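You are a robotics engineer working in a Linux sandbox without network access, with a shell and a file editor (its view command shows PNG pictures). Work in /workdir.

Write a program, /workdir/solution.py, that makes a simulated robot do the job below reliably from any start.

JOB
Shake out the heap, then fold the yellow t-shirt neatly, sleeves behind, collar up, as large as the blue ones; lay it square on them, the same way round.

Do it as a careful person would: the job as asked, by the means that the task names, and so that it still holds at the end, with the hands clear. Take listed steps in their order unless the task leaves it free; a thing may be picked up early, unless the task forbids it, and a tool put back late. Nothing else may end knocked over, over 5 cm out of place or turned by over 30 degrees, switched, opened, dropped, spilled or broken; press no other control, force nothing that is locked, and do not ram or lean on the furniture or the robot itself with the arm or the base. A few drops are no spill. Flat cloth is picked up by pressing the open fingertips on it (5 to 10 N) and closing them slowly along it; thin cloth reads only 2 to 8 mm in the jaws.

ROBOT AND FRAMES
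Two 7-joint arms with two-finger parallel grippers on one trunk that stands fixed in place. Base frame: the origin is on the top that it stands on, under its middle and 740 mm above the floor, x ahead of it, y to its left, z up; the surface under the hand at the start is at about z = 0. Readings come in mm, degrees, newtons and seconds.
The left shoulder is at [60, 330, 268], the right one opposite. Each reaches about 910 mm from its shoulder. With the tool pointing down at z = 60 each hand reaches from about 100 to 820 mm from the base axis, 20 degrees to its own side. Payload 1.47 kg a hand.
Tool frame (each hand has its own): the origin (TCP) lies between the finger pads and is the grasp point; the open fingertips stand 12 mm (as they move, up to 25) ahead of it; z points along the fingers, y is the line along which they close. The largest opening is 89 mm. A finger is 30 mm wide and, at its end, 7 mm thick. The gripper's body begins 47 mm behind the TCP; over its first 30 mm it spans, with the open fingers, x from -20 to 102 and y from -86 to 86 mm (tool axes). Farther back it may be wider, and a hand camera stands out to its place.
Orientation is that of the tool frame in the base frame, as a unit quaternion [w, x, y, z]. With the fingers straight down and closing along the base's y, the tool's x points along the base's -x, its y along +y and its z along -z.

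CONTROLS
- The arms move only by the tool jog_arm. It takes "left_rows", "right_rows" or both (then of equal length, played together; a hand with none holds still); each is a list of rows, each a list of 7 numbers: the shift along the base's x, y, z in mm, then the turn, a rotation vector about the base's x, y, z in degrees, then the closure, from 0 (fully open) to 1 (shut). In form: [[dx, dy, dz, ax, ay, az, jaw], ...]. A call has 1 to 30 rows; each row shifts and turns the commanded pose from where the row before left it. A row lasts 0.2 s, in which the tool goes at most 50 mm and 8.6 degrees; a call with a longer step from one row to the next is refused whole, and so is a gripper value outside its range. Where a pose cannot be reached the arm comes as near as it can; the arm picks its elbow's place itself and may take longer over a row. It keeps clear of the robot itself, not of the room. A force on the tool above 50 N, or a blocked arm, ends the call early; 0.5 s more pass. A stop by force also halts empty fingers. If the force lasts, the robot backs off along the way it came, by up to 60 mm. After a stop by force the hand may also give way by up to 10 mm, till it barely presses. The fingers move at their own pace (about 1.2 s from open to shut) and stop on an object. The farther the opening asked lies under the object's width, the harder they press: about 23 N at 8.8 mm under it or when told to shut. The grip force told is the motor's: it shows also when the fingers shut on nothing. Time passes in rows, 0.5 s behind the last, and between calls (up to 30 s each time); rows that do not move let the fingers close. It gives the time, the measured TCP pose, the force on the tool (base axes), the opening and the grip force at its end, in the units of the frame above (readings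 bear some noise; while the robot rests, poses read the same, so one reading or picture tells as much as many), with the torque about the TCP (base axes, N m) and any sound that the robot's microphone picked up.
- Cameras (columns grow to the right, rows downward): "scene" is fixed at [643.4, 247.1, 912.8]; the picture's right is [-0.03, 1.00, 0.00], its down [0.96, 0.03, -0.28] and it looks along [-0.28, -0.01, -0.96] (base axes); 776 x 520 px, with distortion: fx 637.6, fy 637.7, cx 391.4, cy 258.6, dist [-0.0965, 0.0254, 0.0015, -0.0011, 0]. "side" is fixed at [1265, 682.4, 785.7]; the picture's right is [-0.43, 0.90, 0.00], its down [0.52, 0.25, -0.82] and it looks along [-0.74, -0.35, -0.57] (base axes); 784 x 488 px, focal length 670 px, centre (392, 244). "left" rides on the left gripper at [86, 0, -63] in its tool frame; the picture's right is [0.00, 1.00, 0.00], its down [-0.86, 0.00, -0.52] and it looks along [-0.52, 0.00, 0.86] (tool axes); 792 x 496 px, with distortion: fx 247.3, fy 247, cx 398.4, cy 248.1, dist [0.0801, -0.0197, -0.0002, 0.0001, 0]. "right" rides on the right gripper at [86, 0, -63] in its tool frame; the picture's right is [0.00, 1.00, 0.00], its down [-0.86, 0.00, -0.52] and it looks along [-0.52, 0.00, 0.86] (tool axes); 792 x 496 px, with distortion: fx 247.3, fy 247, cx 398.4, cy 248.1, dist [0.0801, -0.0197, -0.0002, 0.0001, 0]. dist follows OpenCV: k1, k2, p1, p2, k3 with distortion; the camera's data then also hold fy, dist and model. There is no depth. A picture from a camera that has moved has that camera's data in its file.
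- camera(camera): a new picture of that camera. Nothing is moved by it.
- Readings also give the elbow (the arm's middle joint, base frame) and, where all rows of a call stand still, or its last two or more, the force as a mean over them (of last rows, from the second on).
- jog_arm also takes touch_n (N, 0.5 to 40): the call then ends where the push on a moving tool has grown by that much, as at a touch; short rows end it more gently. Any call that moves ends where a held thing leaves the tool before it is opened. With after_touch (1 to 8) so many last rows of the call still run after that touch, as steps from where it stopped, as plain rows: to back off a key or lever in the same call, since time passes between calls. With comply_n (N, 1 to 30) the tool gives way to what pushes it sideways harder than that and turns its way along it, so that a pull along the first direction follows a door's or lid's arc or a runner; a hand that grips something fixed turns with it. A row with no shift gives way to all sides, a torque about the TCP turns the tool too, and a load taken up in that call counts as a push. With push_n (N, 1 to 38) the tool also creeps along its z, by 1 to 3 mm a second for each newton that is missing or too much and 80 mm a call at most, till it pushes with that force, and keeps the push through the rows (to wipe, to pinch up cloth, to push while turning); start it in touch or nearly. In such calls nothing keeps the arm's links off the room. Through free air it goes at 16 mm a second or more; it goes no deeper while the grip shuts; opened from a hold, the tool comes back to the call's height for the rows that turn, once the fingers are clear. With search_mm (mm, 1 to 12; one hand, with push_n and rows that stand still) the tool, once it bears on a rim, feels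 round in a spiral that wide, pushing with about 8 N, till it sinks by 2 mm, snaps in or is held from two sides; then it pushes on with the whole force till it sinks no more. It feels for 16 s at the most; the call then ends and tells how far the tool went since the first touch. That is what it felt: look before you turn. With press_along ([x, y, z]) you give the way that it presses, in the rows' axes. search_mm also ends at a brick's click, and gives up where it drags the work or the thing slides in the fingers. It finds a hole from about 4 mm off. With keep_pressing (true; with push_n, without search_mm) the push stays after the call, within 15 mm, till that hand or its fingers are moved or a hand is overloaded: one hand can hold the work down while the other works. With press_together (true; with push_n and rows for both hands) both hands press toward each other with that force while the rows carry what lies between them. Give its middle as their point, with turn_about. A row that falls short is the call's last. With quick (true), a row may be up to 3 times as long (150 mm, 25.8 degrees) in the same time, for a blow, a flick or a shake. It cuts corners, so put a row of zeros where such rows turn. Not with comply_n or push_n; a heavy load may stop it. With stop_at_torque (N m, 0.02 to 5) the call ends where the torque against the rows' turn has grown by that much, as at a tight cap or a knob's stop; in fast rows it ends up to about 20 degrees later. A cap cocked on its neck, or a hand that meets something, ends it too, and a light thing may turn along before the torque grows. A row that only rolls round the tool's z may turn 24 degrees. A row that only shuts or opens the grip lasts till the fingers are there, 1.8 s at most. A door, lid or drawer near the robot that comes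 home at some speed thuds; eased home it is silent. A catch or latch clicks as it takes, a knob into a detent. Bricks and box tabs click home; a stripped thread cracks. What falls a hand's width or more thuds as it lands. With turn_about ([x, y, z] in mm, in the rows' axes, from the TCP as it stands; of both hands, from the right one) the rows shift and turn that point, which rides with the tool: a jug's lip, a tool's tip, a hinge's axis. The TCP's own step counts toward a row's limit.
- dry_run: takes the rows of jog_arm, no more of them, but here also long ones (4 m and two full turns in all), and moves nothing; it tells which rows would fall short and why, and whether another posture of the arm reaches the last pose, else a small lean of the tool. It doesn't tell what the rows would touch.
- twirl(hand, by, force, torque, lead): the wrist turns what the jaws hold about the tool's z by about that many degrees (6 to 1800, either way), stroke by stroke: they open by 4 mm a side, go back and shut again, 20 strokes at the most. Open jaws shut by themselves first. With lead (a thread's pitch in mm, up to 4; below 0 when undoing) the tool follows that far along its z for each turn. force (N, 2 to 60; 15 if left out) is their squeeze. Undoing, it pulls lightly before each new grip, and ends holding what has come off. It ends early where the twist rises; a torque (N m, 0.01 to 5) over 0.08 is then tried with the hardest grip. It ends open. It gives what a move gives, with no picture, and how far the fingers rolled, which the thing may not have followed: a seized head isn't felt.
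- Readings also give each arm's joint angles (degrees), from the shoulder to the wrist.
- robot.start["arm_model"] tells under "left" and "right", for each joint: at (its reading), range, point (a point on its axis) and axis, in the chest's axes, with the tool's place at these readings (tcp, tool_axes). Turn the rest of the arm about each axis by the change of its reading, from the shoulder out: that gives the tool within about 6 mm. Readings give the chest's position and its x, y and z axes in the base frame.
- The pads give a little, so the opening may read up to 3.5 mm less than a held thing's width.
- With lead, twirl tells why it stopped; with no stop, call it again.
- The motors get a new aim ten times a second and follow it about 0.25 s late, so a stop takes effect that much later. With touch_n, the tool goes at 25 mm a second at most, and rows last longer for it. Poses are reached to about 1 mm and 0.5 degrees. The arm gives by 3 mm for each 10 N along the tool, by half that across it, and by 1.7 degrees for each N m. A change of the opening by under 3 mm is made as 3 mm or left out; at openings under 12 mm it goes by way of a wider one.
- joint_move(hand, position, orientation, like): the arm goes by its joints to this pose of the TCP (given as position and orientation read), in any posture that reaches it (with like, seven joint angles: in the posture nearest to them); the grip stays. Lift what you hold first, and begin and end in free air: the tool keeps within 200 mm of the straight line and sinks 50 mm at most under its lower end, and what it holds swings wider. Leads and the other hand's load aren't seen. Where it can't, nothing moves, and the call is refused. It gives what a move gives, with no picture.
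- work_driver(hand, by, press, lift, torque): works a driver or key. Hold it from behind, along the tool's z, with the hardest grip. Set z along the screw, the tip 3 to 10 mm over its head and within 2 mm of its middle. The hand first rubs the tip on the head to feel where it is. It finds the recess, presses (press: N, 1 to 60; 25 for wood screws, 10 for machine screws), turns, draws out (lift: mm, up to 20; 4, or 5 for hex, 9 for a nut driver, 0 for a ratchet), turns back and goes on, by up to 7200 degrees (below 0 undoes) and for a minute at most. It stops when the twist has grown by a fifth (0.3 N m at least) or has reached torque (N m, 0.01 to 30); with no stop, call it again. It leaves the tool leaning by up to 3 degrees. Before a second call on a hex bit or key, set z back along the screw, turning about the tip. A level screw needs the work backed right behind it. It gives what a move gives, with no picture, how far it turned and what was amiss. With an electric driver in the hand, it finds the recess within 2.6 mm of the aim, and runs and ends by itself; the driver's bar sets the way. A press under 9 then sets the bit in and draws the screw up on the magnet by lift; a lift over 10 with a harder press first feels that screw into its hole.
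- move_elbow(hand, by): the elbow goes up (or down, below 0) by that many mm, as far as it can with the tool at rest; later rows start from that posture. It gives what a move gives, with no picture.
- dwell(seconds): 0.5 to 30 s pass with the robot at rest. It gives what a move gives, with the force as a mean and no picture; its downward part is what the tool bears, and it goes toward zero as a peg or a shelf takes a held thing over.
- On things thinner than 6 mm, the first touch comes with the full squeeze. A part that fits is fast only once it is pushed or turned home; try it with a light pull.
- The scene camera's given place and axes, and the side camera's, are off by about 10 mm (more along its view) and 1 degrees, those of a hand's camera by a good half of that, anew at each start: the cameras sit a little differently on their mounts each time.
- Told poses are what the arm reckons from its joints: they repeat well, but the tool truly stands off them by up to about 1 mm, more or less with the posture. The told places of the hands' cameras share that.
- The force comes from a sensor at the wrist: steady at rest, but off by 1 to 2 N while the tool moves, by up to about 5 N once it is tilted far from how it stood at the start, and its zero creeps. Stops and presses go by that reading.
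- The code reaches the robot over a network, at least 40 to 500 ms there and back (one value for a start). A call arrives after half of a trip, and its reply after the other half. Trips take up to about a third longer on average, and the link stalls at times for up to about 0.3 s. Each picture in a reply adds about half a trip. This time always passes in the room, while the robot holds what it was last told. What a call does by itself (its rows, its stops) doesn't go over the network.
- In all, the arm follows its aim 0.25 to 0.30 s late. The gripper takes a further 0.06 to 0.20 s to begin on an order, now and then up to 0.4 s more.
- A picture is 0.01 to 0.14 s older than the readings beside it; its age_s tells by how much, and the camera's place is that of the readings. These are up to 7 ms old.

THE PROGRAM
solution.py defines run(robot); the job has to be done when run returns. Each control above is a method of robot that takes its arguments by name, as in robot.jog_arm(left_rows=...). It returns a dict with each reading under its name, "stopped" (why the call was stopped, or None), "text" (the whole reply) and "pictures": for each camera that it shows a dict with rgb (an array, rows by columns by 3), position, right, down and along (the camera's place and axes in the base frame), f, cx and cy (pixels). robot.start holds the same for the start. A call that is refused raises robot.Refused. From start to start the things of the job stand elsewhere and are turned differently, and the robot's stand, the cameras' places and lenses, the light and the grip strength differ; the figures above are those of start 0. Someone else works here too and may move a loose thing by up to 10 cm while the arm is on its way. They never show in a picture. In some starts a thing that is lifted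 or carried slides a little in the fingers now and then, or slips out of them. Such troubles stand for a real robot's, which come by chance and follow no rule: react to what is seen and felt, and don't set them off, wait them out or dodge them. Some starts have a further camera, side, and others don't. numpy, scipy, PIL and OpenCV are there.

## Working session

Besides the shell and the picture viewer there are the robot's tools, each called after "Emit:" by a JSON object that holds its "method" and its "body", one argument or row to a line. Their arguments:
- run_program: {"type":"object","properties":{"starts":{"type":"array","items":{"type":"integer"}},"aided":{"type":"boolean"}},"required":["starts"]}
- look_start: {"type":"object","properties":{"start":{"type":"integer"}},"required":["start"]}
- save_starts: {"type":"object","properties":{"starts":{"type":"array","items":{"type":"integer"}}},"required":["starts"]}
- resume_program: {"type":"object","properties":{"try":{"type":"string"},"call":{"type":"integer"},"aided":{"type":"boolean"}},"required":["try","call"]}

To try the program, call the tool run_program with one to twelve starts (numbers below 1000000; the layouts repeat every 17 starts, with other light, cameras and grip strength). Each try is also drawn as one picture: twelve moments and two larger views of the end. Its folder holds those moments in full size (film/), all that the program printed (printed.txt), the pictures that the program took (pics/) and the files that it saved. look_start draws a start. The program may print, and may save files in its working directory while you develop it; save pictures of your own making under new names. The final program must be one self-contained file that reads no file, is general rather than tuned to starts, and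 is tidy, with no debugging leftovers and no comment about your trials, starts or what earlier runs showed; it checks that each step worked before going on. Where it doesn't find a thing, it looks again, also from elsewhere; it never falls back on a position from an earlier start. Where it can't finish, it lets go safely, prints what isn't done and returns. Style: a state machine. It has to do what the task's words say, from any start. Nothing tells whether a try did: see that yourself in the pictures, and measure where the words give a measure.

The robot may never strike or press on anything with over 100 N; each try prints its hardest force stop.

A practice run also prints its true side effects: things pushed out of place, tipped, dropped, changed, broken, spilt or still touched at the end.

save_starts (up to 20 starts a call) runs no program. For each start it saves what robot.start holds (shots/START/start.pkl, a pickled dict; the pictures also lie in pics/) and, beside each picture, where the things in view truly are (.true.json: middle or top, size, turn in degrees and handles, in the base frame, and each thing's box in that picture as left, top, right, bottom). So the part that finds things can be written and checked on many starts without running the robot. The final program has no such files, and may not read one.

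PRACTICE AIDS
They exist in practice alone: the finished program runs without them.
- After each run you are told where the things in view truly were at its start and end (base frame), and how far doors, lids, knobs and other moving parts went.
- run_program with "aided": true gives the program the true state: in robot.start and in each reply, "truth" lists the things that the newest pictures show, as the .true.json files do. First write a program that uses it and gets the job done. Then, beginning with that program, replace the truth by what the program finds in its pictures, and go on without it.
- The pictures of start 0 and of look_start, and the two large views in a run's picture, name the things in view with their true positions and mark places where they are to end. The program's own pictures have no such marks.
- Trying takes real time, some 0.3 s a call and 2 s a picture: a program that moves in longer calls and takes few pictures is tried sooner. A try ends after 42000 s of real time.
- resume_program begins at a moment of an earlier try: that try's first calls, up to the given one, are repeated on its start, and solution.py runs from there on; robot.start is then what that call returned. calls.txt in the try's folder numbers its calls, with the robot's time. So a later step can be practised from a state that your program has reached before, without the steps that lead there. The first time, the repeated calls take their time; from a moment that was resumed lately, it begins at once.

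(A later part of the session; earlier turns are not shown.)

```bash
cd /workdir; cat src/d_sight.py; cat dev/mock.py dev/lib.py
```

```text
# ---------------------------------------------------------------- seeing

CAMERA_PLACE = np.array([86.0, 0.0, -63.0 - TIP])
CAMERA_AXES = np.array([[0, 1, 0], [-0.857, 0, -0.515], [-0.515, 0, 0.857]])
FINGER_SPHERES = np.array([(0, side * y, z - TIP, r) for side in (-1, 1)
                           for y, z, r in ((49, 3, 15), (50, -14, 17), (54, -32, 21), (72, -48, 24))]
                          + [(0, 0, -110, 44)], float)
POLE_SPHERES = np.array([(*(np.array(a) + t * np.subtract(b, a)), radius + 8) for a, b, radius in POLE
                         for t in np.linspace(0, 1, int(norm(np.subtract(b, a)) / radius) + 2)])


def tints(rgb, blur=0.8):
    """Warmth (yellow against blue), redness (red against green) and brightness of each pixel."""
    smooth = cv2.GaussianBlur(rgb.astype(np.float32), (0, 0), blur) + 3
    red, green, blue = np.moveaxis(np.log(smooth), -1, 0)
    return (red + green) / 2 - blue, red - green, smooth.mean(2)


def yellowness(rgb):
    """Above 0 on the yellow shirt."""
    warmth, redness, brightness = tints(rgb)
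    least = 0.54 - 0.14 * np.clip((35 - brightness) / 20, 0, 1)
    return np.minimum(warmth - least, np.minimum(redness + 0.05, 0.3 + 0.2 * warmth - redness) * 3)


def blueness(rgb):
    """Above 0 on the blue shirts."""
    warmth, redness, _ = tints(rgb, 1.2)
    return np.minimum(-0.09 - warmth, -0.1 - redness)


def grey_warmth(warmth, redness, brightness):
    """The warmth of grey things in a picture: the colder of its two peaks, grey and wood."""
    usable = (brightness > 45) & (brightness < 235) & (redness > -0.2)
    counts, edges = np.histogram(warmth[usable], bins=120, range=(-0.4, 0.8))
    counts, levels = np.sqrt(ndi.gaussian_filter1d(counts.astype(float), 2.5)), (edges[1:] + edges[:-1]) / 2
    wood = ndi.maximum_filter1d(np.r_[counts[27:], np.zeros(27)], 11)
    score = (counts + 0.05 * counts.max()) * (wood + 0.25 * counts.max()) * np.exp(-((levels - 0.04) / 0.3) ** 2)
    return levels[score.argmax()]


def find_room(views, bases):
    """Fit the table's outline to the wood in the views; the walls are where no veined floor shows beyond it."""
    step = 6
    line = np.arange(-1410, 1411, step)
    cells = np.stack([*np.meshgrid(line, line, indexing="ij"), np.zeros((len(line),) * 2)], -1)
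    wood, plain, veins = np.zeros((3,) + cells.shape[:2], np.float32)
    for view in views:
        warmth, redness, brightness = tints(view.rgb, 1.2)
        warmth = warmth - grey_warmth(warmth, redness, brightness)
        telling = (brightness > 35) & (warmth > -0.2) & (warmth < 0.8) & (redness > -0.25)
        votes = np.where(telling, np.where(warmth > 0.135, 1, -1), 0).astype(np.float32)
        shade = np.log(view.rgb.mean(2, dtype=np.float32) + 5)
        grain = np.abs(cv2.GaussianBlur(shade, (0, 0), 1.5) - cv2.GaussianBlur(shade, (0, 0), 4))
        grain = cv2.medianBlur(np.clip(grain * 3000, 0, 255).astype(np.uint8), 31).astype(np.float32)
        pixels = view.project(cells)
        votes = cv2.remap(votes, pixels, None, cv2.INTER_NEAREST) * (norm(cells - view.position) < 3 * view.position[2])
        wood += votes > 0
        plain += votes < 0
        veins += (votes < 0) * cv2.remap(grain, pixels, None, cv2.INTER_NEAREST)
    score = np.where(wood > 0, 1, np.where(plain > 0, -0.6, 0)).astype(np.float32)
    fits = []
    for angle in np.arange(180.0):
        turned = cv2.warpAffine(score, cv2.getRotationMatrix2D((len(line) // 2,) * 2, -angle, 1), score.shape)
        inside = cv2.boxFilter(turned, -1, (int(TABLE_DEPTH / step), int(TABLE_LENGTH / step)),
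                               normalize=False, borderType=cv2.BORDER_CONSTANT)
        for base in bases:
            inside[np.abs(line - base @ heading(angle)) > TABLE_LENGTH / 2 - 30] = -1e8
            inside[:, np.abs(line - base @ heading(angle + 90)) > TABLE_DEPTH / 2 - 30] = -1e8
        i, j = np.unravel_index(inside.argmax(), inside.shape)
        fits.append((inside[i, j], angle, line[i], line[j]))
    _, angle, middle_u, middle_v = max(fits)
    u, v = cells @ heading(angle) - middle_u, cells @ heading(angle + 90) - middle_v
    known = (plain > 0) & (wood == 0)

    def floor_share(beyond, beside):
        strip = known & (beyond > 30) & (beyond < 300) & beside
        return (veins[strip] > 25 * plain[strip]).sum() / (50 + strip.sum())

    side = np.sign(sum(s * (floor_share(s * u - TABLE_LENGTH / 2, np.abs(v) < 300)
                            - floor_share(s * v - TABLE_DEPTH / 2, np.abs(u) < TABLE_LENGTH / 2)) for s in (1, -1))) or 1
    return Room(angle - 180 * (side < 0), side * middle_u + TABLE_LENGTH / 2, side * middle_v + TABLE_DEPTH / 2)


def unhidden(eye, points, spheres):
    """Whether each point can be seen from the eye past the spheres (x, y, z, radius). Eyes may be many."""
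    rays = points - eye[..., None, :]
    length = norm(rays)[..., None]
    centres = spheres[..., :3] - eye[..., None, :]
    along = rays @ np.swapaxes(centres, -1, -2) / length
    nearest = np.clip(along, 0, length)
    squares = (centres ** 2).sum(-1)[..., None, :] - 2 * along * nearest + nearest ** 2
    return (squares > spheres[..., None, :, 3] ** 2).all(-1)


def with_radii(centres, radii):
    return np.concatenate([centres, np.broadcast_to(radii[:, None], centres.shape[:-1] + (1,))], -1)


def own_blinds(centres, position, frame):
    """The spheres of an arm that can stand before its own hand camera."""
    fingers = position[..., None, :] + FINGER_SPHERES[:, :3] @ np.swapaxes(frame, -1, -2)
    return np.concatenate([with_radii(centres[..., :WRIST, :], RADII[:WRIST] + 10),
                           with_radii(fingers, FINGER_SPHERES[:, 3])], -2)


class Grid:
    """Level cells; columns run along the base's x, rows along its y."""

    def __init__(self, origin, step):
        self.origin, self.step = origin, step

    def index(self, points):
        return (np.asarray(points)[..., :2] - self.origin[:2]) / self.step

    def place(self, indices):
        indices = np.asarray(indices, float)
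        return np.concatenate([self.origin[:2] + indices * self.step, 0 * indices[..., :1]], -1)

    def at(self, values, points):
        column, row = np.moveaxis(self.index(points), -1, 0)
        found = ndi.map_coordinates(values, [np.ravel(row), np.ravel(column)], order=1, mode="nearest")
        return found.reshape(row.shape)


class Chart(Grid):
    """A square as seen from above, put together from views, the most trusted first.
    What it shows is taken to lie at a height over the table or, if draped, over the table and the pile."""

    def __init__(self, centre, half, views, room, height, draped=True, step=2.0):
        super().__init__(at_height(centre, height) - [half, half, 0], step)
        line = np.arange(int(2 * half / step) // 5 * 5) * step
        self.cells = self.origin + np.stack([*np.meshgrid(line, line), np.zeros((len(line),) * 2)], -1)
        self.cells[..., 2] += draped * room.ground(self.cells)
        self.near_table = room.on_table(self.cells) > -70
        self.source = np.full(self.cells.shape[:2], -1)
        self.layers = []
        coarse = self.cells[2::5, 2::5]
        for index, view in enumerate(views):
            pixels = view.project(self.cells)
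            clear = unhidden(view.position, coarse.reshape(-1, 3), view.blinds).reshape(coarse.shape[:2])
            if view.position[2] > SHELF_HEIGHT:
                for level in (SHELF_HEIGHT, min(SHELF_HEIGHT + 200, view.position[2])):
                    crossing = coarse + (view.position - coarse) * level / view.position[2]
                    clear &= crossing @ room.axes[1] < room.wall - SHELF_DEPTH - 15
            seen = np.kron(clear, np.ones((5, 5), bool))
            seen &= view.holds(pixels)
            self.source[seen & (self.source < 0)] = index
            self.layers.append((view, pixels))

    def merged(self, measure, unknown=-1):
        """A measure of the pictures, laid out on the chart."""
        layers = [cv2.remap(measure(view.rgb), pixels, None, cv2.INTER_LINEAR) for view, pixels in self.layers]
        merged = np.full_like(layers[0], unknown)
        for index, values in enumerate(layers):
            merged[self.source == index] = values[self.source == index]
        return merged

    def outline(self, colour, least=4000.0):
        """The outline of the largest patch of a colour, or None."""
        mask = largest_patch((self.merged(colour) > 0) & self.near_table)
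        return Outline(self, mask) if mask.sum() * self.step ** 2 > least else None

    def hidden(self, points):
        """Whether no view shows these points."""
        return self.at(np.pad(self.source[1:-1, 1:-1] < 0, 1, constant_values=True).astype(float), points) > 0


def largest_patch(mask):
    labels, count = ndi.label(ndi.binary_opening(mask, iterations=1))
    if not count:
        return np.zeros_like(mask)
    return ndi.binary_fill_holes(labels == np.bincount(labels.ravel())[1:].argmax() + 1)


class Outline:
    """The outline of a patch on a grid: its rim in steps of about 8 mm, with the way inward at each."""

    def __init__(self, grid, mask):
        self.grid, self.mask = grid, mask
        self.area = mask.sum() * grid.step ** 2
        inner, outer = (cv2.distanceTransform(m.astype(np.uint8), cv2.DIST_L2, 5) for m in (mask, ~mask))
        self.depth = (inner - outer - mask + 0.5) * grid.step
        stride = int(8 / grid.step)
        self.points = grid.place(np.argwhere(mask[::stride, ::stride])[:, ::-1] * stride)
        self.centre = self.points.mean(0)
        contour = max(cv2.findContours(mask.astype(np.uint8), cv2.RETR_EXTERNAL, cv2.CHAIN_APPROX_NONE)[0], key=len)
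        line = ndi.gaussian_filter1d(grid.place(contour[::-1, 0]), 3.5 / grid.step, axis=0, mode="wrap")
        line = np.r_[line, line[:1]]
        along = np.r_[0, np.cumsum(norm(np.diff(line, axis=0)))]
        steps = np.linspace(0, along[-1], max(int(along[-1] / 8), 8), endpoint=False)
        self.rim = np.stack([np.interp(steps, along, column) for column in line.T], 1)
        self.inward = np.cross(UP, unit(ndi.gaussian_filter1d(self.rim, 2.2, axis=0, order=1, mode="wrap")))

    def inside(self, points):
        """How far inside the outline the points lie."""
        return self.grid.at(self.depth, points)

    def extent(self, start, direction):
        """How far the patch reaches from a point in a direction."""
        steps = np.arange(0, 400.0)
        return np.max(steps[self.inside(start + steps[:, None] * direction) > 0], initial=0)

    def box(self, eye=None, height=0.0):
        """The rectangle along the patch's four edges. An eye beyond an edge also sees the flank under it."""
        angle = cv2.minAreaRect(self.rim[:, :2].astype(np.float32))[2]
        for _ in range(3):
            frame, edges, slopes = Frame(self.centre, angle), [], []
            for outward in heading(angle + np.array([-90.0, 0, 90, 180])):
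                out, along = (self.rim - frame.origin) @ outward, (self.rim - frame.origin) @ np.cross(UP, outward)
                on_edge = (out > 0) & (np.abs(along - (along.max() + along.min()) / 2) < 0.36 * np.ptp(along))
                edges.append(np.percentile(out[on_edge], 60))
                slopes.append(np.polyfit(along[on_edge], out[on_edge], 1)[0])
                if eye is not None:
                    edges[-1] -= max((eye - frame.origin) @ outward - edges[-1], 0) * height / eye[2]
            angle -= np.degrees(np.median(slopes))
        right, top, left, bottom = edges
        return Box(frame.at([(right - left) / 2, (top - bottom) / 2]), frame.angle, [right + left, top + bottom], height)

    def features(self):
        """The shape as seen from each point of the rim, in that point's own axes."""
        count = len(self.rim)
        axes = np.stack([self.inward, np.cross(self.inward, UP)], 1)
        steps = np.array([2, 4, 7, 12, 20, 34])
        steps = np.r_[steps, -steps]
        neighbours = self.rim[(np.arange(count)[:, None] + steps) % count] - self.rim[:, None]
        neighbours = neighbours @ np.swapaxes(axes, 1, 2) / (4.0 * np.abs(steps)[:, None])
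        radii = np.repeat([45.0, 95, 170, 270, 390], 9)
        fan = heading(np.outer([34, 30, 26, 20, 15], np.arange(-4, 5)).ravel())[:, :2] * radii[:, None]
        around = np.tanh(self.inside(self.rim[:, None] + fan @ axes) / (0.3 * radii))
        middle = (axes @ (self.centre - self.rim)[..., None])[..., 0] / 120
        whole = np.tile([self.area / 4e4 - 2.7, count / 50 - 3.5], (count, 1))
        return np.c_[neighbours.reshape(count, -1), around, middle, whole].astype(np.float32)


# The right half of the flat shirt's outline, from the middle of the hem.
HEM, ARMPIT, CUFF, SLEEVE_TIP = (170, 0), (170, 265), (206, 260), (262, 340)
SHOULDER_TIP, NECK_SIDE, NAPE = (149, 427), (54, 473), (0, 462)
LENGTH = NECK_SIDE[1]


def pattern(folds=None):
    """Points round the flat shirt. Folds tell for each side (1, -1) that is folded in how far out the fold lies."""
    halves = []
    for side in (1, -1):
        corners = [HEM, ARMPIT, CUFF, SLEEVE_TIP, SHOULDER_TIP]
        if folds and side in folds:
            corners = [(folds[side], 0), (folds[side], np.interp(folds[side], *zip(NECK_SIDE, SHOULDER_TIP)))]
        corners = np.array([(0, 0), *corners, NECK_SIDE, NAPE]) * [side, 1]
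        halves += [np.linspace(a, b, int(norm(b - a) / 15) + 1, endpoint=False) for a, b in zip(corners, corners[1:])]
    return np.concatenate(halves)


def fit_pattern(outline, points, guesses):
    """The frame near one of the guesses in which the points lie best on the outline."""
    def depths(pose):
        return np.r_[outline.inside(Frame([pose[0], pose[1], 0], pose[2] / 3).at(points)), 0.3 * (pose - first)]

    fits = []
    for guess in guesses:
        pose = first = np.r_[guess.origin[:2], 3 * guess.angle]
        for scale in (40, 7):
            fit = least_squares(depths, pose, loss="cauchy", f_scale=scale, max_nfev=25,
                                jac=lambda p: np.stack([depths(p + d) - depths(p - d) for d in np.eye(3)], 1) / 2)
            pose = fit.x
        fits.append((fit.cost, pose))
    pose = min(fits, key=lambda fit: fit[0])[1]
    return Frame([pose[0], pose[1], 0], pose[2] / 3)


def find_collar(views, frame, neck, height, play=24):
    """Look for the dark band of the front neckline under a point of the frame. Gives its contrast and its shift."""
    arc = np.radians(np.arange(-60, 61, 6.0))
    normal = np.stack([np.sin(arc), -np.cos(arc)], 1)
    shifts = np.stack(np.meshgrid(*[np.arange(-play, play + 1, 2.0)] * 2), -1).reshape(-1, 2)
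    best = (0.0, np.zeros(2))
    for view in views:
        probes = frame.at(neck + 70 * normal[::4]) + height * UP
        pixels = view.project(probes)
        if not (unhidden(view.position, probes, view.blinds).all() and view.holds(pixels).all()):
            continue
        shade = np.log(cv2.GaussianBlur(view.rgb.mean(2, dtype=np.float32), (0, 0), 1.1) + 5)
        for radius in (50, 58, 66):
            rings = [np.add(neck, [0, radius - 64]) + shifts[:, None] + (radius + d) * normal for d in (-11, 0, 11)]
            inner, band, outer = (cv2.remap(shade, view.project(frame.at(ring) + height * UP), None, cv2.INTER_LINEAR)
                                  for ring in rings)
            contrast = np.clip(np.minimum(inner, outer) - band, -0.1, 0.12).mean(1)
            best = max(best, (contrast.max(), shifts[contrast.argmax()]), key=lambda found: found[0])
    return best
"""stand-in robot with the local cloth and drawn pictures"""
import sys; sys.path.insert(0,'/workdir/dev')
import acts,draw,gen,cloth,os
from lib import *
from mock0 import Kin,Refused
from spots import true_pile
def band():
    out=[]
    for front in(0,1):
        im=np.ones((500,560),'u1')
        for s in(1,-1): cv2.polylines(im,[(np.array(cloth.neckline(front))*[s,1]+[280,10]).round().astype('i4')],False,0,1)
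        out.append(1-.25*(cv2.distanceTransform(im,cv2.DIST_L2,5)<14))
    return np.concatenate(out).astype('f4')
BAND=band()
class Mock(Kin):
    def __init__(s,i,seed=0,state='heap',slip=0.):
        super().__init__(i); s.rng=r=np.random.default_rng(seed+i); s.pile=s.room.pile=true_pile(i); s.slip=slip
        s.c=gen.Cloth(16.5,int(r.integers(20)),ell=r.uniform(11,15),mu=r.uniform(.4,.6),mug=.45,th=2.6,soft=.1); acts.heap(s.c,r)
        y=[t for t in s.truth if 'yellow' in t['name']]; at=np.array(y[0]['centre'])*[1,1,0]
        s.c.set(s.c.x[:,:3]-np.r_[s.c.x[:,:2].mean(0),0]+at); s.c.boxes([(s.pile.origin,np.array([s.pile.side,s.pile.up,UP]),[*(s.pile.size/2-12),29],12)])
        s.err={k:(r.normal(size=3)*(6 if k=='scene' else 3.3),spin(r.normal(size=3)*np.radians(.6 if k=='scene' else .33))) for k in('scene',*HANDS)}
        s.held={}; s.lag={}; s.awake=False; s.sq={h:0. for h in HANDS}
    def tip(s,h): return [a[0] for a in s.arms[h].pose(s.q[h][None])]
    def reply(s,stopped=None):
        r=super().reply(stopped); r['truth']=[]
        for h in HANDS:
            p,R=s.tip(h); r[h+'_position']=(p-TIP*R[:,2]).tolist(); r[h+'_width']=max(s.w[h],3.5*(h in s.c.pins))
        return r
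    def step(s,T):
        s.t+=T
        if not s.c.pins and s.c.speed<3 and not s.awake: return
        s.awake=False
        for _ in range(max(int(round(T/.05)),1)):
            for h in s.c.pins:
                p,R=s.tip(h); a=s.lag[h]; a[0]+=(p-a[0])*.38; a[1]+=(a[0]-a[1])*.38; a[2]=spin(.25*turn_between(a[2],R))@a[2]
                s.sq[h]+=(np.clip(1-s.w[h]/s.held[h],0,1)-s.sq[h])*.4
            s.c.advance(.05,{h:(s.lag[h][1],s.lag[h][2],s.sq[h]) for h in s.c.pins})
    def jog_arm(s,left_rows=None,right_rows=None,quick=False,push_n=None,touch_n=None,**k):
        rows={h:np.array(r) for h,r in(('left',left_rows),('right',right_rows)) if r is not None}; n=len(next(iter(rows.values())))
        assert n<=30 and not(quick and push_n); cmd={h:s.tip(h) for h in rows}; stop=None
        def go(h):
            q,m=s.arms[h].follow(s.q[h][None],*cmd[h],4); s.q[h]=q[0]
            if m[0]>10: print('   MOCK miss',h,m)
        if push_n:
            for h in rows:
                p,R=cmd[h]; g=41.*(s.pile.outside(p)<0); z=s.c.layers(p)[0]; p[2]=g+max((z[0]-g)*.45 if len(z) else 0,3); go(h)
                s.c.grab(h,p.copy(),R,s.w[h]); s.held[h]=s.w[h]; s.lag[h]=[p.copy(),p.copy(),R]; s.sq[h]=0.
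        for j in range(n):
            parts=4 if touch_n else 1
            for _ in range(parts):
                for h,r in rows.items():
                    assert norm(r[j,:3])<=50*(1+2*quick) and norm(r[j,3:6])<=8.6*(1+2*quick) and 0<=r[j,6]<=1,r[j]
                    p,R=cmd[h]; R2=spin(np.radians(r[j,3:6])/parts)@R; cmd[h]=[p+r[j,:3]/parts+TIP*(R2-R)[:,2],R2]; go(h); w=89*(1-r[j,6])
                    if h in s.c.pins and (w>s.w[h]+1 and w>20 or cmd[h][0][2]>60 and s.rng.random()<s.slip):
                        s.c.drop(h); s.awake=True
                        if w<5: stop='the held thing left the tool'
                    s.w[h]=w
                s.check('jog'); s.step(.1 if touch_n else .2)
                if touch_n and len(s.c.pins)==2:
                    u=unit(cmd['left'][0]-cmd['right'][0])
                    if acts.tension(s.c,'right')@u-acts.tension(s.c,'left')@u>1.1: stop='touch'
                if stop: break
            if stop: break
        s.step(.5); return s.reply(stop)
    def joint_move(s,hand,position,orientation,like):
        assert not s.c.pins; r=super().joint_move(hand,position,orientation,like); s.c.settle(1.); s.c.speed=0; return r
    def camera(s,camera):
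        p=dict(s.start['pictures'][camera]); p.pop('dist',None); p.pop('fy',None)
        if camera in HANDS:
            P,R=s.tip(camera); ax=CAMERA_AXES@R.T; p.update(position=P+R@CAMERA_PLACE,right=ax[0],down=ax[1],along=ax[2])
        v=View(p); eye=v.position+s.err[camera][0]; H,W=p['rgb'].shape[:2]; u,w=np.meshgrid(np.arange(W),np.arange(H))
        ray=(np.stack([(u-p['cx'])/p['f'],(w-p['cy'])/p['f'],1+0*u],-1)@v.axes@s.err[camera][1]).astype('f4'); ok=ray[...,2]<-.02
        hit=lambda z:eye+ray*((z-eye[2])/np.minimum(ray[...,2:],-.02)); g=hit(0.)
        im=np.where((ok&(s.room.on_table(g)>0))[...,None],[130,120,100],[110,110,110]).astype('f4'); zp=np.full((H,W),-1.)
        for z in(2,14,26,38):
            q=hit(z); m=ok&(s.pile.outside(q)<0); zp[m]=z; im[m]=np.array([70,95,135])*(.8 if z<38 else 1)
        loc=s.pile.local(q)-[0,s.pile.size[1]/2-4]; im[m&(np.abs(norm(loc)-58)<7)]*=.8
        x=s.c.x[:,:3]; pr=eye[:2]+(x[:,:2]-eye[:2])*eye[2]/np.maximum(eye[2]-x[:,2:],20); o=pr.min(0)-10; size=min(int((pr.max(0)-o).max()/2)+10,700)
        z,a,b,_=draw.geometry(s.c,s.c.x,o,2.,size,eye,0.); n=np.abs(b[...,2])/(norm(b[...,:3])+1e-6)
        lum=(.55+.45*n)*cv2.remap(BAND,np.stack([a[...,0]+280,a[...,1]+10+500*(a[...,3]>1.5)],-1).astype('f4'),None,cv2.INTER_LINEAR)
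        m=((g[...,:2]-o)/2).astype('f4'); zc=cv2.remap(z,m,None,cv2.INTER_NEAREST,borderValue=-1); lum=cv2.remap(lum.astype('f4'),m,None,cv2.INTER_LINEAR); m=ok&(zc>0)&(zc>zp-3)
        im[m]=lum[m][:,None]*[150,122,32]; p['rgb']=np.clip(im+s.rng.normal(size=im.shape),0,255).astype('u1'); s.t+=.2
        return dict(stopped=None,text='',pictures={camera:p},truth=[])
if __name__=='__main__':
    import hooks
    for a in sys.argv[1:]:
        i,seed=(list(map(int,a.split(':')))+[0])[:2]; d=f'/tmp/mock/{i}'; os.system(f'rm -rf {d}; mkdir -p {d}'); os.chdir(d); print('=== MOCK',a); t=time.time()
        m=Mock(i,seed,slip=float(os.environ.get('SLIP',0))); hooks.QUIET=True; hooks.run(m); loc=m.pile.local(m.c.x[:,:3].astype(float))
        print('=== END',a,'extent',loc.min(0),loc.max(0),'sim %.0f s, real %.0f s'%(m.t,time.time()-t),flush=True)
import glob,pickle,json,sys,time
exec(compile(''.join(open(f).read() for f in sorted(glob.glob('/workdir/src/[a-z]_*.py'))),'/tmp/all_src.py','exec'))
open('/tmp/all_src.py','w').write(''.join(open(f).read() for f in sorted(glob.glob('/workdir/src/[a-z]_*.py'))))
np.set_printoptions(precision=1,suppress=True,linewidth=160)
ROOMS={**{i:(45,1032,430) for i in(0,1,8,11)},**{i:(-45,530,545) for i in(3,4,5,12,13,16)},**{i:(-45,622,545) for i in(2,6,7,10)},9:(-45,718,555),14:(135,290,425),15:(45,430,418)}
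def start(i): return pickle.load(open(f'/workdir/shots/{i}/start.pkl','rb'))
def arms_of(s): return {h:Arm(s['arm_model'][h],np.array(s['chest position']),h=='left') for h in HANDS}
def loadview(f):
    p=json.load(open(f.replace('.png','.json'))); p['rgb']=cv2.imread(f)[...,::-1].copy(); return View(p)
def recs(f):
    with open(f,'rb') as fh:
        while True:
            try: yield pickle.load(fh)
            except EOFError: return
```

```bash
cd /workdir; cat dev/mock0.py; cat dev/spots.py | head -30; cat dev/ed.py dev/sheet.py; grep -h -m3 -i "yellow" runs/006_start3/printed.txt | head -5; python - <<'E'
import json,glob
f=sorted(glob.glob('/workdir/shots/3/pics/*scene*.true.json'))[0]
print(json.dumps(json.load(open(f)))[:2500])
E
```

```text
"""kinematics-only stand-in for the robot: catches exceptions"""
import sys; sys.path.insert(0,'/workdir/dev')
from lib import *
class Refused(Exception): pass
class Kin:
    Refused=Refused
    def __init__(s,i):
        s.start=start(i); s.arms=arms_of(s.start); s.q={h:np.radians(s.start[h+'_joint angles']) for h in HANDS}; s.w={h:88.8 for h in HANDS}; s.t=0
        a,e,w=ROOMS[i%17]; s.room=Room(a,e,w); s.pl=Planner(s.arms,s.room); s.minc=999; s.i=i
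        th={}
        for f in glob.glob(f'/workdir/shots/{i}/pics/*.true.json'):
            for t in json.load(open(f))['things']: th[(t['name'],t['centre'][2])]=t
        s.truth=s.start['truth']=sorted(th.values(),key=lambda t:(t['name'][0]!='y',-t['centre'][2]))
    def reply(s,stopped=None):
        r=dict(stopped=stopped,text='',time=round(s.t,1),truth=s.truth)
        for h in HANDS:
            p,R=s.arms[h].pose(s.q[h][None]); x,y,z,w=Rotation.from_matrix(R[0]).as_quat()
            r.update({h+'_position':p[0].tolist(),h+'_orientation':[w,x,y,z],h+'_joint angles':np.degrees(s.q[h]).tolist(),h+'_width':max(s.w[h],4),h+'_force':[0,0,0],h+'_gripper_force':0})
        return r
    def check(s,what):
        c=min(s.pl.clearance(h,s.q[h][None],s.arms[other(h)].spheres(s.q[other(h)][None])[0])[0] for h in HANDS)
        if c<10 and c<s.minc-3: print('   MOCK clearance',round(c),what,{h:(round(s.room.gaps(s.arms[h].spheres(s.q[h][None])[0])[4:].min()),int(s.room.gaps(s.arms[h].spheres(s.q[h][None])[0])[4:].argmin()+4),round(s.pl.clearance(h,s.q[h][None])[0]),s.arms[h].pose(s.q[h][None])[0][0].round().tolist()) for h in HANDS})
        s.minc=c if c<10 else 999
    def jog_arm(s,left_rows=None,right_rows=None,quick=False,**k):
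        rows={h:np.array(r) for h,r in(('left',left_rows),('right',right_rows)) if r is not None}
        cmd={h:[a[0] for a in s.arms[h].pose(s.q[h][None])] for h in rows}; n=len(next(iter(rows.values())))
        assert n<=30 and not(quick and 'push_n' in k)
        for j in range(n):
            for h,r in rows.items():
                assert norm(r[j,:3])<=50*(1+2*quick) and norm(r[j,3:6])<=8.6*(1+2*quick) and 0<=r[j,6]<=1,r[j]
                cmd[h]=[cmd[h][0]+r[j,:3],spin(np.radians(r[j,3:6]))@cmd[h][1]]
                q,m=s.arms[h].follow(s.q[h][None],*cmd[h],4); s.q[h]=q[0]; s.w[h]=89*(1-r[j,6])
                if m[0]>10: print('   MOCK miss',h,m)
            s.check('jog')
        s.t+=n*.2+.5; return s.reply()
    def joint_move(s,hand,position,orientation,like):
        a=s.q[hand]; b=np.radians(like)
        for t in np.linspace(0,1,12): s.q[hand]=a+t*(b-a); s.check('jm')
        s.t+=1.5+np.abs(b-a).max()*1.5; return s.reply()
    def dwell(s,seconds): s.t+=seconds; return s.reply()
    def camera(s,camera):
        p=dict(s.start['pictures'][camera])
        if camera in HANDS:
            P,R=[a[0] for a in s.arms[camera].pose(s.q[camera][None])]; ax=CAMERA_AXES@R.T
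            p.update(position=P+R@CAMERA_PLACE,right=ax[0],down=ax[1],along=ax[2])
        v=View(p); im=np.zeros_like(p['rgb']); im[:]=(130,120,100)
        cv2.fillPoly(im,[v.project(np.array(s.truth[0]['corners'])*[1,1,0]).astype('i4')],(150,120,40)); p['rgb']=im
        return dict(stopped=None,text='',pictures={camera:p},truth=s.truth)
import sys; sys.path.insert(0,'/workdir/dev')
from lib import *
from mock0 import Kin
PILES={2:(-211,99,50),3:(-262,231,44),4:(-268,172,38),5:(-237,176,20),6:(-201,173,65),7:(-189,150,49),9:(-164,121,61),10:(-172,147,35),12:(-227,122,50),13:(-271,166,27),16:(-295,261,60),15:(-250,-420,45)}
def true_pile(i):
    k=Kin(i); b=[t for t in k.truth if 'blue' in t['name']]
    if b and i%17 not in(15,): return Box(b[0]['centre'],b[0]['yaw']+90,(205,226),41.)
    x,y,a=PILES[i%17]; return Box([x,y,0],a,(205,226),41.)
def setup(i):
    k=Kin(i); room=k.room; room.pile=true_pile(i); T=[time.time()]; h=Handler(Body(k),room); size=np.array([208.,234.]); T+=[time.time()]
    C=Carrier(h,size); T+=[time.time()]; S=Spots(h,C); T+=[time.time()]; S.T=np.diff(T); return k,h,C,S,size
def canvas(room,h):
    im=np.full((440,440,3),255,'u1'); px=lambda p:np.stack([220-p[...,1]/4.6,240-p[...,0]/4.6],-1).astype('i4')
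    c=np.array([(room.end-a)*room.axes[0]+(room.wall-b)*room.axes[1] for a,b in((0,0),(1430,0),(1430,810),(0,810))]); cv2.fillPoly(im,[px(c)],(190,215,225)); cv2.line(im,px(c[0]),px(c[1]),(0,0,0),3)
    for p,r in h.posts: cv2.circle(im,px(p),int(r/4.6),(60,60,60),-1)
    cv2.fillPoly(im,[px(room.pile.corners())],(200,140,60)); cv2.circle(im,px(room.pile.at([0,100])),4,(90,40,0),-1); return im,px
def info(p): return p and {hd[0]:(round(float(x.strain),1),round(np.degrees(np.arccos(-x.frames[1][2,2])))) for hd,x in p[1].items()}
class HH: span,hang,width=300,450,340
if __name__=='__main__':
    ims=[]
    for i in map(int,sys.argv[1:]):
        k,h,C,S,size=setup(i); im,px=canvas(h.room,h)
        L={s:S.layings(HANDS,HH,lambda side:S.folding+1000*(side!=s))[0] for s in(1,-1)}; c,f,paths=min(L.values(),key=lambda l:l[0])
        print(i,S.T,{s:(round(l[0]),l[1].origin[:2].round().tolist(),int(l[1].angle),int(l[2]['left'][0,2])) for s,l in L.items()})
        cv2.polylines(im,[px(f.at(pattern()[:len(pattern())//2])),px(f.at(pattern()[len(pattern())//2:]))],False,(0,140,220),2)
        for (held,tg),out in zip([side_fold(f,s,104) for s in(1,-1)]+[half_fold(f,234)],(f.side,-f.side,f.up)):
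            t=time.time(); ways=h.hands_for([(Grip(a,out,FOLD_OPENING),b) for a,b in zip(held,tg)]); print('   fold %.0f'%fold_cost(h,held,tg).min(),info(h.plan_any([o for _,o in ways],fold_keys)),'%.0fs'%(time.time()-t),end='')
        print(); shirt=Box(f.at([0,117]),f.angle+180,size)
        for step in range(3):
            t=time.time()
def edit(f,*pairs):
    s=open('/workdir/'+f).read()
    for a,b in pairs:
        assert s.count(a)==1,(f,a,s.count(a)); s=s.replace(a,b)
    open('/workdir/'+f,'w').write(s)
import sys,glob,cv2,numpy as np
def sheet(files,cols=6,size=300,out='/tmp/m.jpg'):
    ims=[cv2.resize(cv2.imread(f),(size,size),interpolation=cv2.INTER_AREA) for f in files]
    while len(ims)%cols: ims.append(ims[0]*0)
    cv2.imwrite(out,np.vstack([np.hstack(ims[i:i+cols]) for i in range(0,len(ims),cols)]))
if __name__=='__main__':
    sheet([f for p in sys.argv[3:] for f in sorted(glob.glob(p))],int(sys.argv[1]),int(sys.argv[2]))
{"time_s": 0.0, "things": [{"name": "yellow t-shirt", "centre": [177.0, -116.0, 35.0], "corners": [[225.0, -219.0, 10.0], [299.0, -133.0, 4.0], [184.0, -22.0, 10.0], [50.0, -89.0, 3.0]], "top_z": 129.0, "own_corners": [[100.0, -139.0, 2.0], [167.0, -93.0, 1.0], [227.0, -203.0, 1.0], [95.0, -68.0, 3.0]], "lies_open": 0.18, "neck": [282.0, -132.0, 2.0], "box": [294, 320, 422, 428]}]}
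```

```bash
cd /workdir/dev; cat > steptest.py <<'E'
import sys; sys.path.insert(0,'/workdir/dev')
from lib import *
from mock0 import Kin
from spots import true_pile
import os
def stances(i,n):
    f=f'/tmp/stances{i}.pkl'
    if os.path.exists(f): return pickle.load(open(f,'rb'))
    k=Kin(i); k.room.pile=true_pile(i); b=Body(k); h=Handler(b,k.room); out=[]
    h.views_from=lambda st:st
    rng=np.random.default_rng(i)
    while len(out)<n:
        if len(out)%3==0: c=k.room.pile.origin; r=190
        else:
            c=np.r_[rng.uniform(-500,600,2),0]; r=280
            if h.free(c)<150: continue
        st=h.survey(ring(c,r)); out.append(st); k.q.update(st); b.now=k.reply()
    pickle.dump(out,open(f,'wb')); return out
for i in map(int,sys.argv[1:]):
    S=stances(i,12); k=Kin(i); k.room.pile=true_pile(i); b=Body(k); h=Handler(b,k.room); rng=np.random.default_rng(0); res=[]
    for a,c in rng.permutation(list(itertools.permutations(range(12),2)))[:24]:
        k.q.update(S[a]); b.now=k.reply(); t=time.time()
        try: n=len(h.steps(dict(S[c])))
        except Trouble: n=-1; print('fail',a,c,{x[0]:np.degrees(S[a][x]).round().tolist() for x in HANDS},{x[0]:np.degrees(S[c][x]).round().tolist() for x in HANDS})
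        res.append((n,round(time.time()-t,1)))
    print(i,res,flush=True)
E
(OMP_NUM_THREADS=1 timeout 500 python steptest.py 2 14 > /tmp/st1.txt 2>&1 &  OMP_NUM_THREADS=1 timeout 500 python steptest.py 3 9 > /tmp/st2.txt 2>&1; wait); cat /tmp/st1.txt /tmp/st2.txt; python - <<'E'
import sys; sys.path.insert(0,'/workdir/dev')
from lib import *
a=arms_of(start(3))
for h in HANDS: print(np.degrees(a[h].limits).tolist(),a[h].base,a[h].axes[0])
E
```

```text
fail 10 1 {'l': [43.0, -67.0, -5.0, 155.0, 20.0, 67.0, -45.0], 'r': [58.0, -49.0, -14.0, 137.0, 5.0, 72.0, -45.0]} {'l': [-100.0, 22.0, -28.0, 78.0, -11.0, 102.0, 91.0], 'r': [83.0, 26.0, 16.0, 80.0, 17.0, 48.0, -54.0]}
2 [(3, 0.1), (7, 0.7), (4, 0.2), (6, 0.7), (2, 0.0), (7, 0.6), (4, 0.2), (4, 0.3), (3, 0.1), (2, 0.0), (3, 0.2), (4, 0.5), (10, 1.1), (5, 0.1), (3, 0.1), (-1, 0.2), (3, 0.1), (3, 0.1), (4, 0.1), (8, 1.9), (5, 0.2), (3, 0.1), (3, 0.1), (7, 1.8)]
14 [(3, 0.1), (4, 0.2), (4, 0.2), (2, 0.0), (3, 0.1), (5, 0.2), (4, 0.2), (3, 0.1), (4, 0.2), (4, 0.2), (4, 0.2), (2, 0.0), (3, 0.0), (3, 0.1), (5, 0.2), (2, 0.0), (2, 0.0), (4, 0.1), (4, 0.3), (2, 0.0), (4, 0.1), (3, 0.1), (3, 0.1), (3, 0.6)]
fail 0 6 {'l': [141.0, 10.0, 3.0, 97.0, 12.0, 94.0, -115.0], 'r': [64.0, 9.0, 23.0, 120.0, 60.0, 61.0, -126.0]} {'l': [-72.0, 28.0, -46.0, 114.0, -25.0, 99.0, 134.0], 'r': [84.0, 34.0, 19.0, 73.0, 23.0, 80.0, -71.0]}
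3 [(6, 0.3), (2, 0.0), (6, 0.7), (9, 2.2), (2, 0.0), (2, 0.0), (6, 0.3), (6, 0.2), (6, 0.4), (3, 0.1), (2, 0.0), (4, 0.1), (5, 0.2), (7, 0.4), (3, 0.2), (2, 0.0), (3, 0.0), (3, 0.1), (3, 0.1), (4, 0.1), (6, 0.3), (2, 0.0), (5, 0.3), (-1, 3.3)]
9 [(4, 0.4), (2, 0.0), (5, 0.5), (6, 0.5), (3, 0.4), (2, 0.0), (5, 0.3), (4, 0.4), (5, 1.3), (3, 0.1), (5, 0.4), (4, 0.2), (5, 0.2), (4, 0.2), (4, 0.1), (4, 0.1), (3, 0.1), (4, 0.2), (4, 0.3), (4, 0.2), (6, 0.7), (4, 0.1), (7, 0.5), (6, 0.3)]
[[-175.0, 175.0], [-116.00000000000001, 118.00000000000001], [-175.0, 175.0], [-3.0000000000000004, 181.0], [-175.0, 175.0], [-95.0, 178.0], [-175.0, 175.0]] [ 60.1 330.    0. ] [ 0.  0. -1.]
[[-175.0, 175.0], [-116.00000000000001, 118.00000000000001], [-175.0, 175.0], [-3.0000000000000004, 181.0], [-175.0, 175.0], [-95.0, 178.0], [-175.0, 175.0]] [  60.1 -330.     0. ] [0. 0. 1.]
```

```bash
cd /workdir/dev; cat > /tmp/t.py <<'E'
import sys; sys.path.insert(0,'/workdir/dev')
from lib import *
from mock0 import Kin
from spots import true_pile
for i,a,c in((2,10,1),(3,0,6)):
    S=pickle.load(open(f'/tmp/stances{i}.pkl','rb')); k=Kin(i); k.room.pile=true_pile(i); b=Body(k); h=Handler(b,k.room); P=h.planner
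    for st in(S[a],S[c]):
        print(i,{x:(P.clearance(x,st[x][None]).round(),P.clearance(x,st[x][None],b.arms[other(x)].spheres(st[other(x)][None])[0]).round(),b.arms[x].pose(st[x][None])[0].round()) for x in HANDS})
    print([ [round(P.clearance(x,st[x][None],b.arms[other(x)].spheres(st[other(x)][None])[0])[0]) for x in HANDS] for st in S])
E
python /tmp/t.py
```

```text
2 {'left': (array([43.]), array([43.]), array([[218.,  97., 325.]])), 'right': (array([138.]), array([80.]), array([[262., -85., 358.]]))}
2 {'left': (array([4.]), array([3.]), array([[-261.,  689.,  291.]])), 'right': (array([71.]), array([3.]), array([[-79., 374., 303.]]))}
[[34, 34], [3, 3], [35, 35], [52, 45], [56, 140], [56, 68], [35, 40], [38, 41], [47, 100], [35, 35], [43, 80], [-8, -8]]
3 {'left': (array([64.]), array([59.]), array([[-319.,  125.,  246.]])), 'right': (array([68.]), array([59.]), array([[-87., 185., 206.]]))}
3 {'left': (array([42.]), array([42.]), array([[-205.,  531.,  184.]])), 'right': (array([77.]), array([51.]), array([[-150.,  250.,  229.]]))}
[[59, 59], [63, 72], [40, 124], [31, 31], [63, 77], [33, 83], [42, 51], [51, 46], [54, 98], [48, 48], [42, 93], [44, 133]]
```

```bash
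cd /workdir/dev; python - <<'E'
from ed import edit
edit('src/e_moves.py',
('''        seen &= unhidden(eyes, points, POLE_SPHERES if others is None else np.r_[POLE_SPHERES, with_radii(others, RADII + 12)])
''','''        seen &= unhidden(eyes, points, np.r_[POLE_SPHERES, with_radii(others, RADII + 12)])
'''),
('''        cost = (self.planner.strain(hand, q, miss, others) + 0.5 * self.effort(self.body.posture(hand), q)
                + 12 * np.average(1 - seen * steep ** 1.5, 1, weights + 1e-6) + 30 * (places[:, 2] < 175))
''','''        strain = self.planner.strain(hand, q, miss, others)
        cost = (strain + 100 * (strain > 5) + 0.5 * self.effort(self.body.posture(hand), q)
                + 12 * np.average(1 - seen * steep ** 1.5, 1, weights + 1e-6) + 30 * (places[:, 2] < 175))
'''),
('''        found = {hand: self.lookout(hand, points, ones, None) for hand in HANDS}
        first = min(HANDS, key=lambda hand: found[hand][0])
        _, posture, eye, seen = found[first]
        others = self.body.arms[first].spheres(posture[None])[0]
        second = self.lookout(other(first), points, ones + 5 * ~seen, others, (eye, points))[1]
        return self.views_from({other(first): second, first: posture})
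''','''        for _ in range(5):
            found = {hand: self.lookout(hand, points, ones, self.planner.columns[other(hand)]) for hand in HANDS}
            first = min(HANDS, key=lambda hand: found[hand][0])
            _, posture, eye, seen = found[first]
            others = self.body.arms[first].spheres(posture[None])[0]
            cost, second = self.lookout(other(first), points, ones + 5 * ~seen, others, (eye, points))[:2]
            if cost < 100:
                return self.views_from({other(first): second, first: posture})
        raise Trouble("the hands find no place to look from")
'''),
('''                    yield [(hand, refuge), (other(hand), goals[other(hand)]), (hand, goals[hand])]
''','''                    yield [(hand, refuge), (other(hand), goals[other(hand)]), (hand, goals[hand])]
            for hand, last in zip(HANDS * 4, np.repeat(HANDS * 2, 2)):
                yield [*((arm, planner.tucked(arm)) for arm in (hand, other(hand))),
                       *((arm, goals[arm]) for arm in (other(last), last))]
'''),
('''others)[0] > 8
''','''others)[0] > 4
'''))
edit('src/b_arm.py',
('''    def route(self, hand, start, goal, others, floor):
''','''    def tucked(self, hand):
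        """A posture with the arm drawn in and turned to where it has room."""
        q = np.radians(TUCKED + self.rng.normal(size=(12, 7)) * [50, 5, 5, 4, 5, 10, 30])
        return q[self.clearance(hand, q, self.columns[other(hand)]).argmax()]

    def route(self, hand, start, goal, others, floor):
'''),
('''np.radians([-42, 0, 156, 0, 66] + self''','''np.radians(TUCKED[1:6] + self'''),
('''TABLE_LENGTH, TABLE_DEPTH = ''','''TUCKED = np.array([0, -42, 0, 156, 0, 66, 0])     # joint angles with the arm drawn in
TABLE_LENGTH, TABLE_DEPTH = '''))
E
rm /tmp/stances*.pkl; (OMP_NUM_THREADS=1 timeout 500 python steptest.py 2 14 > /tmp/st1.txt 2>&1 &  OMP_NUM_THREADS=1 timeout 500 python steptest.py 3 9 > /tmp/st2.txt 2>&1; wait); cat /tmp/st1.txt /tmp/st2.txt
```

```text
2 [(6, 0.6), (3, 0.1), (3, 0.1), (6, 0.4), (2, 0.0), (6, 1.0), (7, 0.3), (3, 0.1), (5, 0.4), (3, 0.1), (3, 0.0), (5, 0.3), (3, 0.1), (4, 0.5), (2, 0.0), (6, 1.0), (3, 0.1), (3, 0.1), (5, 0.5), (3, 0.1), (5, 0.3), (2, 0.0), (7, 0.5), (7, 0.4)]
14 [(2, 0.0), (4, 0.2), (2, 0.0), (2, 0.0), (4, 0.2), (4, 0.1), (3, 0.1), (2, 0.0), (2, 0.0), (4, 0.2), (3, 0.1), (2, 0.0), (2, 0.0), (2, 0.0), (4, 0.2), (2, 0.0), (2, 0.0), (2, 0.0), (4, 0.2), (2, 0.0), (2, 0.0), (2, 0.0), (2, 0.0), (2, 0.0)]
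3 [(5, 0.1), (2, 0.0), (5, 0.9), (7, 0.8), (2, 0.0), (2, 0.0), (4, 0.4), (3, 0.1), (6, 0.9), (4, 0.3), (2, 0.0), (4, 1.2), (4, 0.5), (5, 0.3), (2, 0.0), (2, 0.0), (4, 0.3), (2, 0.0), (5, 0.3), (4, 0.1), (5, 0.3), (2, 0.0), (5, 0.5), (6, 0.5)]
9 [(4, 0.3), (5, 7.0), (8, 0.6), (8, 0.5), (3, 0.0), (2, 0.0), (4, 0.1), (4, 0.3), (4, 0.1), (4, 0.3), (3, 0.0), (3, 0.1), (5, 0.2), (6, 0.4), (3, 0.1), (4, 0.1), (4, 0.1), (5, 1.5), (4, 0.2), (4, 0.2), (7, 0.4), (4, 0.1), (4, 0.2), (2, 0.0)]
```

```bash
cd /workdir; cat > dev/b1.py <<'E'
"""first real batch: lenient, with extra pictures"""
import sys; sys.path.insert(0,'/workdir/dev')
import lib,hooks,traceback
from lib import *
from aid import Logged
CAP=8000
class B1(hooks.Watch):
    def __init__(s,robot):
        super().__init__(robot); s.t0=time.time(); s.cam='side' if 'side' in robot.start['pictures'] else 'scene'
        try: print('DRY',robot.r.dry_run(left_rows=[[0,0,20,0,0,0,0],[1500,0,0,0,0,0,0]]))
        except Exception as e: print('DRY',repr(e))
        h=s.handler; let_go=h.let_go; stretch=h.stretch
        def lg(courses):
            s.body.look(s.cam); let_go(courses)
        def st(courses,key):
            stretch(courses,key); s.body.look(s.cam)
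        h.let_go=lg; h.stretch=st
    def take(s,grips,courses,height=None):
        if time.time()-s.t0>CAP+(1500 if height else 0): raise Unfinished('time cap')
        super().take(grips,courses,height)
        if height: s.body.look(list(courses)[0])
    def inspect(s):
        S=lib.Spread
        def spread(o,v,slack):
            p=S(o,v,1+.12*len(s.holds))
            if p.flat and len(s.holds)>=3: p.face=1
            return p
        lib.Spread=spread
        try: return super().inspect()
        finally: lib.Spread=S
    def next_fold(s):
        before=dict(s.folds); r=super().next_fold()
        if r is State.SHAKE_OUT:
            print('  LENIENT')
            todo=[x for x in(1,-1) if x not in before]
            s.folds={x:s.folds.get(x,s.size[0]/2) for x in(1,-1)}
            if not todo: return State.FOLD_HALF
            s.folds=before; s.side=todo[0]; s.folds[s.side]=s.size[0]/2; s.edges=np.array(((HEM[0],HEM_GRIP),(SLEEVE_TIP[0]-14,SLEEVE_GRIP))); return State.FOLD_SIDE
        return r
    def check_packet(s):
        r=super().check_packet()
        if r is State.SHAKE_OUT and s.drags<4:
            print('  LENIENT'); return State.DONE if s.carrier.misfit(s.packet)<ON_PILE else State.CARRY
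        return r
def run(robot):
    try: B1(Logged(robot)).run()
    except Exception: traceback.print_exc(file=sys.stdout)
E
cat > solution.py <<'E'
import sys; sys.path.insert(0,'/workdir/dev')
from b1 import run
E
python -c "
import sys; sys.path.insert(0,'dev')
import build; build.weights('t1')"
cd dev; cat > /tmp/mk.py <<'E'
import sys,os; sys.path.insert(0,'/workdir/dev')
import mock,b1,lib
from lib import *
i=int(sys.argv[1]); d=f'/tmp/mock/{i}'; os.system(f'rm -rf {d}; mkdir -p {d}'); os.chdir(d)
m=mock.Mock(i,1); b1.run(m); loc=m.pile.local(m.c.x[:,:3].astype(float)); print('END',loc.min(0),loc.max(0))
E
(OMP_NUM_THREADS=1 MOST=12 timeout 560 python /tmp/mk.py 0 > /tmp/o0.txt 2>&1 & OMP_NUM_THREADS=1 MOST=12 timeout 560 python /tmp/mk.py 3 > /tmp/o3.txt 2>&1; wait); for f in /tmp/o0.txt /tmp/o3.txt; do grep -v '^[0-9]* \(camera\|joint_move\|jog_arm\)' $f | grep -v profile | cut -c1-210 | tail -60; done
```

```text
clock 01:50:57
room 46.0 1021 423
DRY AttributeError("'Mock' object has no attribute 'dry_run'")
finding the pile of blue shirts
   MOCK clearance -12 jm {'left': (-12, 13, -12, [313.0, 442.0, 337.0]), 'right': (158, 4, 158, [390.0, 29.0, 308.0])}
  PILE [309.6  40.    0. ] 123.4 [201.8 222.7]
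seeing how the yellow shirt lies
  SEE 1 area 36880 open 0 flat 0 face 0 [] contrast 0.000 None TRUE open 0.18 top 129.0 cross 8
shaking the shirt out
  HOLD one {'l': [532.0, 351.0]} spot [251. 523.] 312 top 548 strain [2.8] 2s
Traceback (most recent call last):
  File "/workdir/dev/b1.py", line 46, in run
    try: B1(Logged(robot)).run()
         ~~~~~~~~~~~~~~~~~~~~~^^
  File "/tmp/all_src.py", line 1899, in run
    state = getattr(self, state.name.lower())()
  File "/tmp/all_src.py", line 2010, in shake_out
    self.handler.let_go(courses)
    ~~~~~~~~~~~~~~~~~~~^^^^^^^^^
  File "/workdir/dev/b1.py", line 14, in lg
    s.body.look(s.cam); let_go(courses)
    ~~~~~~~~~~~^^^^^^^
  File "/tmp/all_src.py", line 507, in look
    return View(self.robot.camera(camera=camera)["pictures"][camera])
                ~~~~~~~~~~~~~~~~~^^^^^^^^^^^^^^^
  File "/workdir/dev/aid.py", line 14, in f
    try: r=getattr(s.r,name)(**k)
           ~~~~~~~~~~~~~~~~~^^^^^
  File "/workdir/dev/mock.py", line 71, in camera
    v=View(p); eye=v.position+s.err[camera][0]; H,W=p['rgb'].shape[:2]; u,w=np.meshgrid(np.arange(W),np.arange(H))
                              ~~~~~^^^^^^^^
KeyError: 'side'
END [168.8 -47.9] [355.4 419.7]
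clock 01:50:59
room -46.0 523 549
DRY AttributeError("'Mock' object has no attribute 'dry_run'")
finding the pile of blue shirts
   MOCK clearance -7 jm {'left': (-7, 13, -7, [388.0, -55.0, 276.0]), 'right': (181, 26, 181, [356.0, -495.0, 351.0])}
  PILE [-261.7  230.3    0. ] 44.1 [202.9 223. ]
seeing how the yellow shirt lies
  SEE 1 area 45020 open 0 flat 0 face 0 [] contrast 0.000 None TRUE open 0.18 top 129.0 cross 8
shaking the shirt out
  HOLD one {'r': [216.0, -245.0]} spot [ 550. -168.] 144 top 548 strain [0.0] 1s
Traceback (most recent call last):
  File "/workdir/dev/b1.py", line 46, in run
    try: B1(Logged(robot)).run()
         ~~~~~~~~~~~~~~~~~~~~~^^
  File "/tmp/all_src.py", line 1899, in run
    state = getattr(self, state.name.lower())()
  File "/tmp/all_src.py", line 2010, in shake_out
    self.handler.let_go(courses)
    ~~~~~~~~~~~~~~~~~~~^^^^^^^^^
  File "/workdir/dev/b1.py", line 14, in lg
    s.body.look(s.cam); let_go(courses)
    ~~~~~~~~~~~^^^^^^^
  File "/tmp/all_src.py", line 507, in look
    return View(self.robot.camera(camera=camera)["pictures"][camera])
                ~~~~~~~~~~~~~~~~~^^^^^^^^^^^^^^^
  File "/workdir/dev/aid.py", line 14, in f
    try: r=getattr(s.r,name)(**k)
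           ~~~~~~~~~~~~~~~~~^^^^^
  File "/workdir/dev/mock.py", line 71, in camera
    v=View(p); eye=v.position+s.err[camera][0]; H,W=p['rgb'].shape[:2]; u,w=np.meshgrid(np.arange(W),np.arange(H))
                              ~~~~~^^^^^^^^
KeyError: 'side'
END [375.1  76.5] [852.6 370. ]
```

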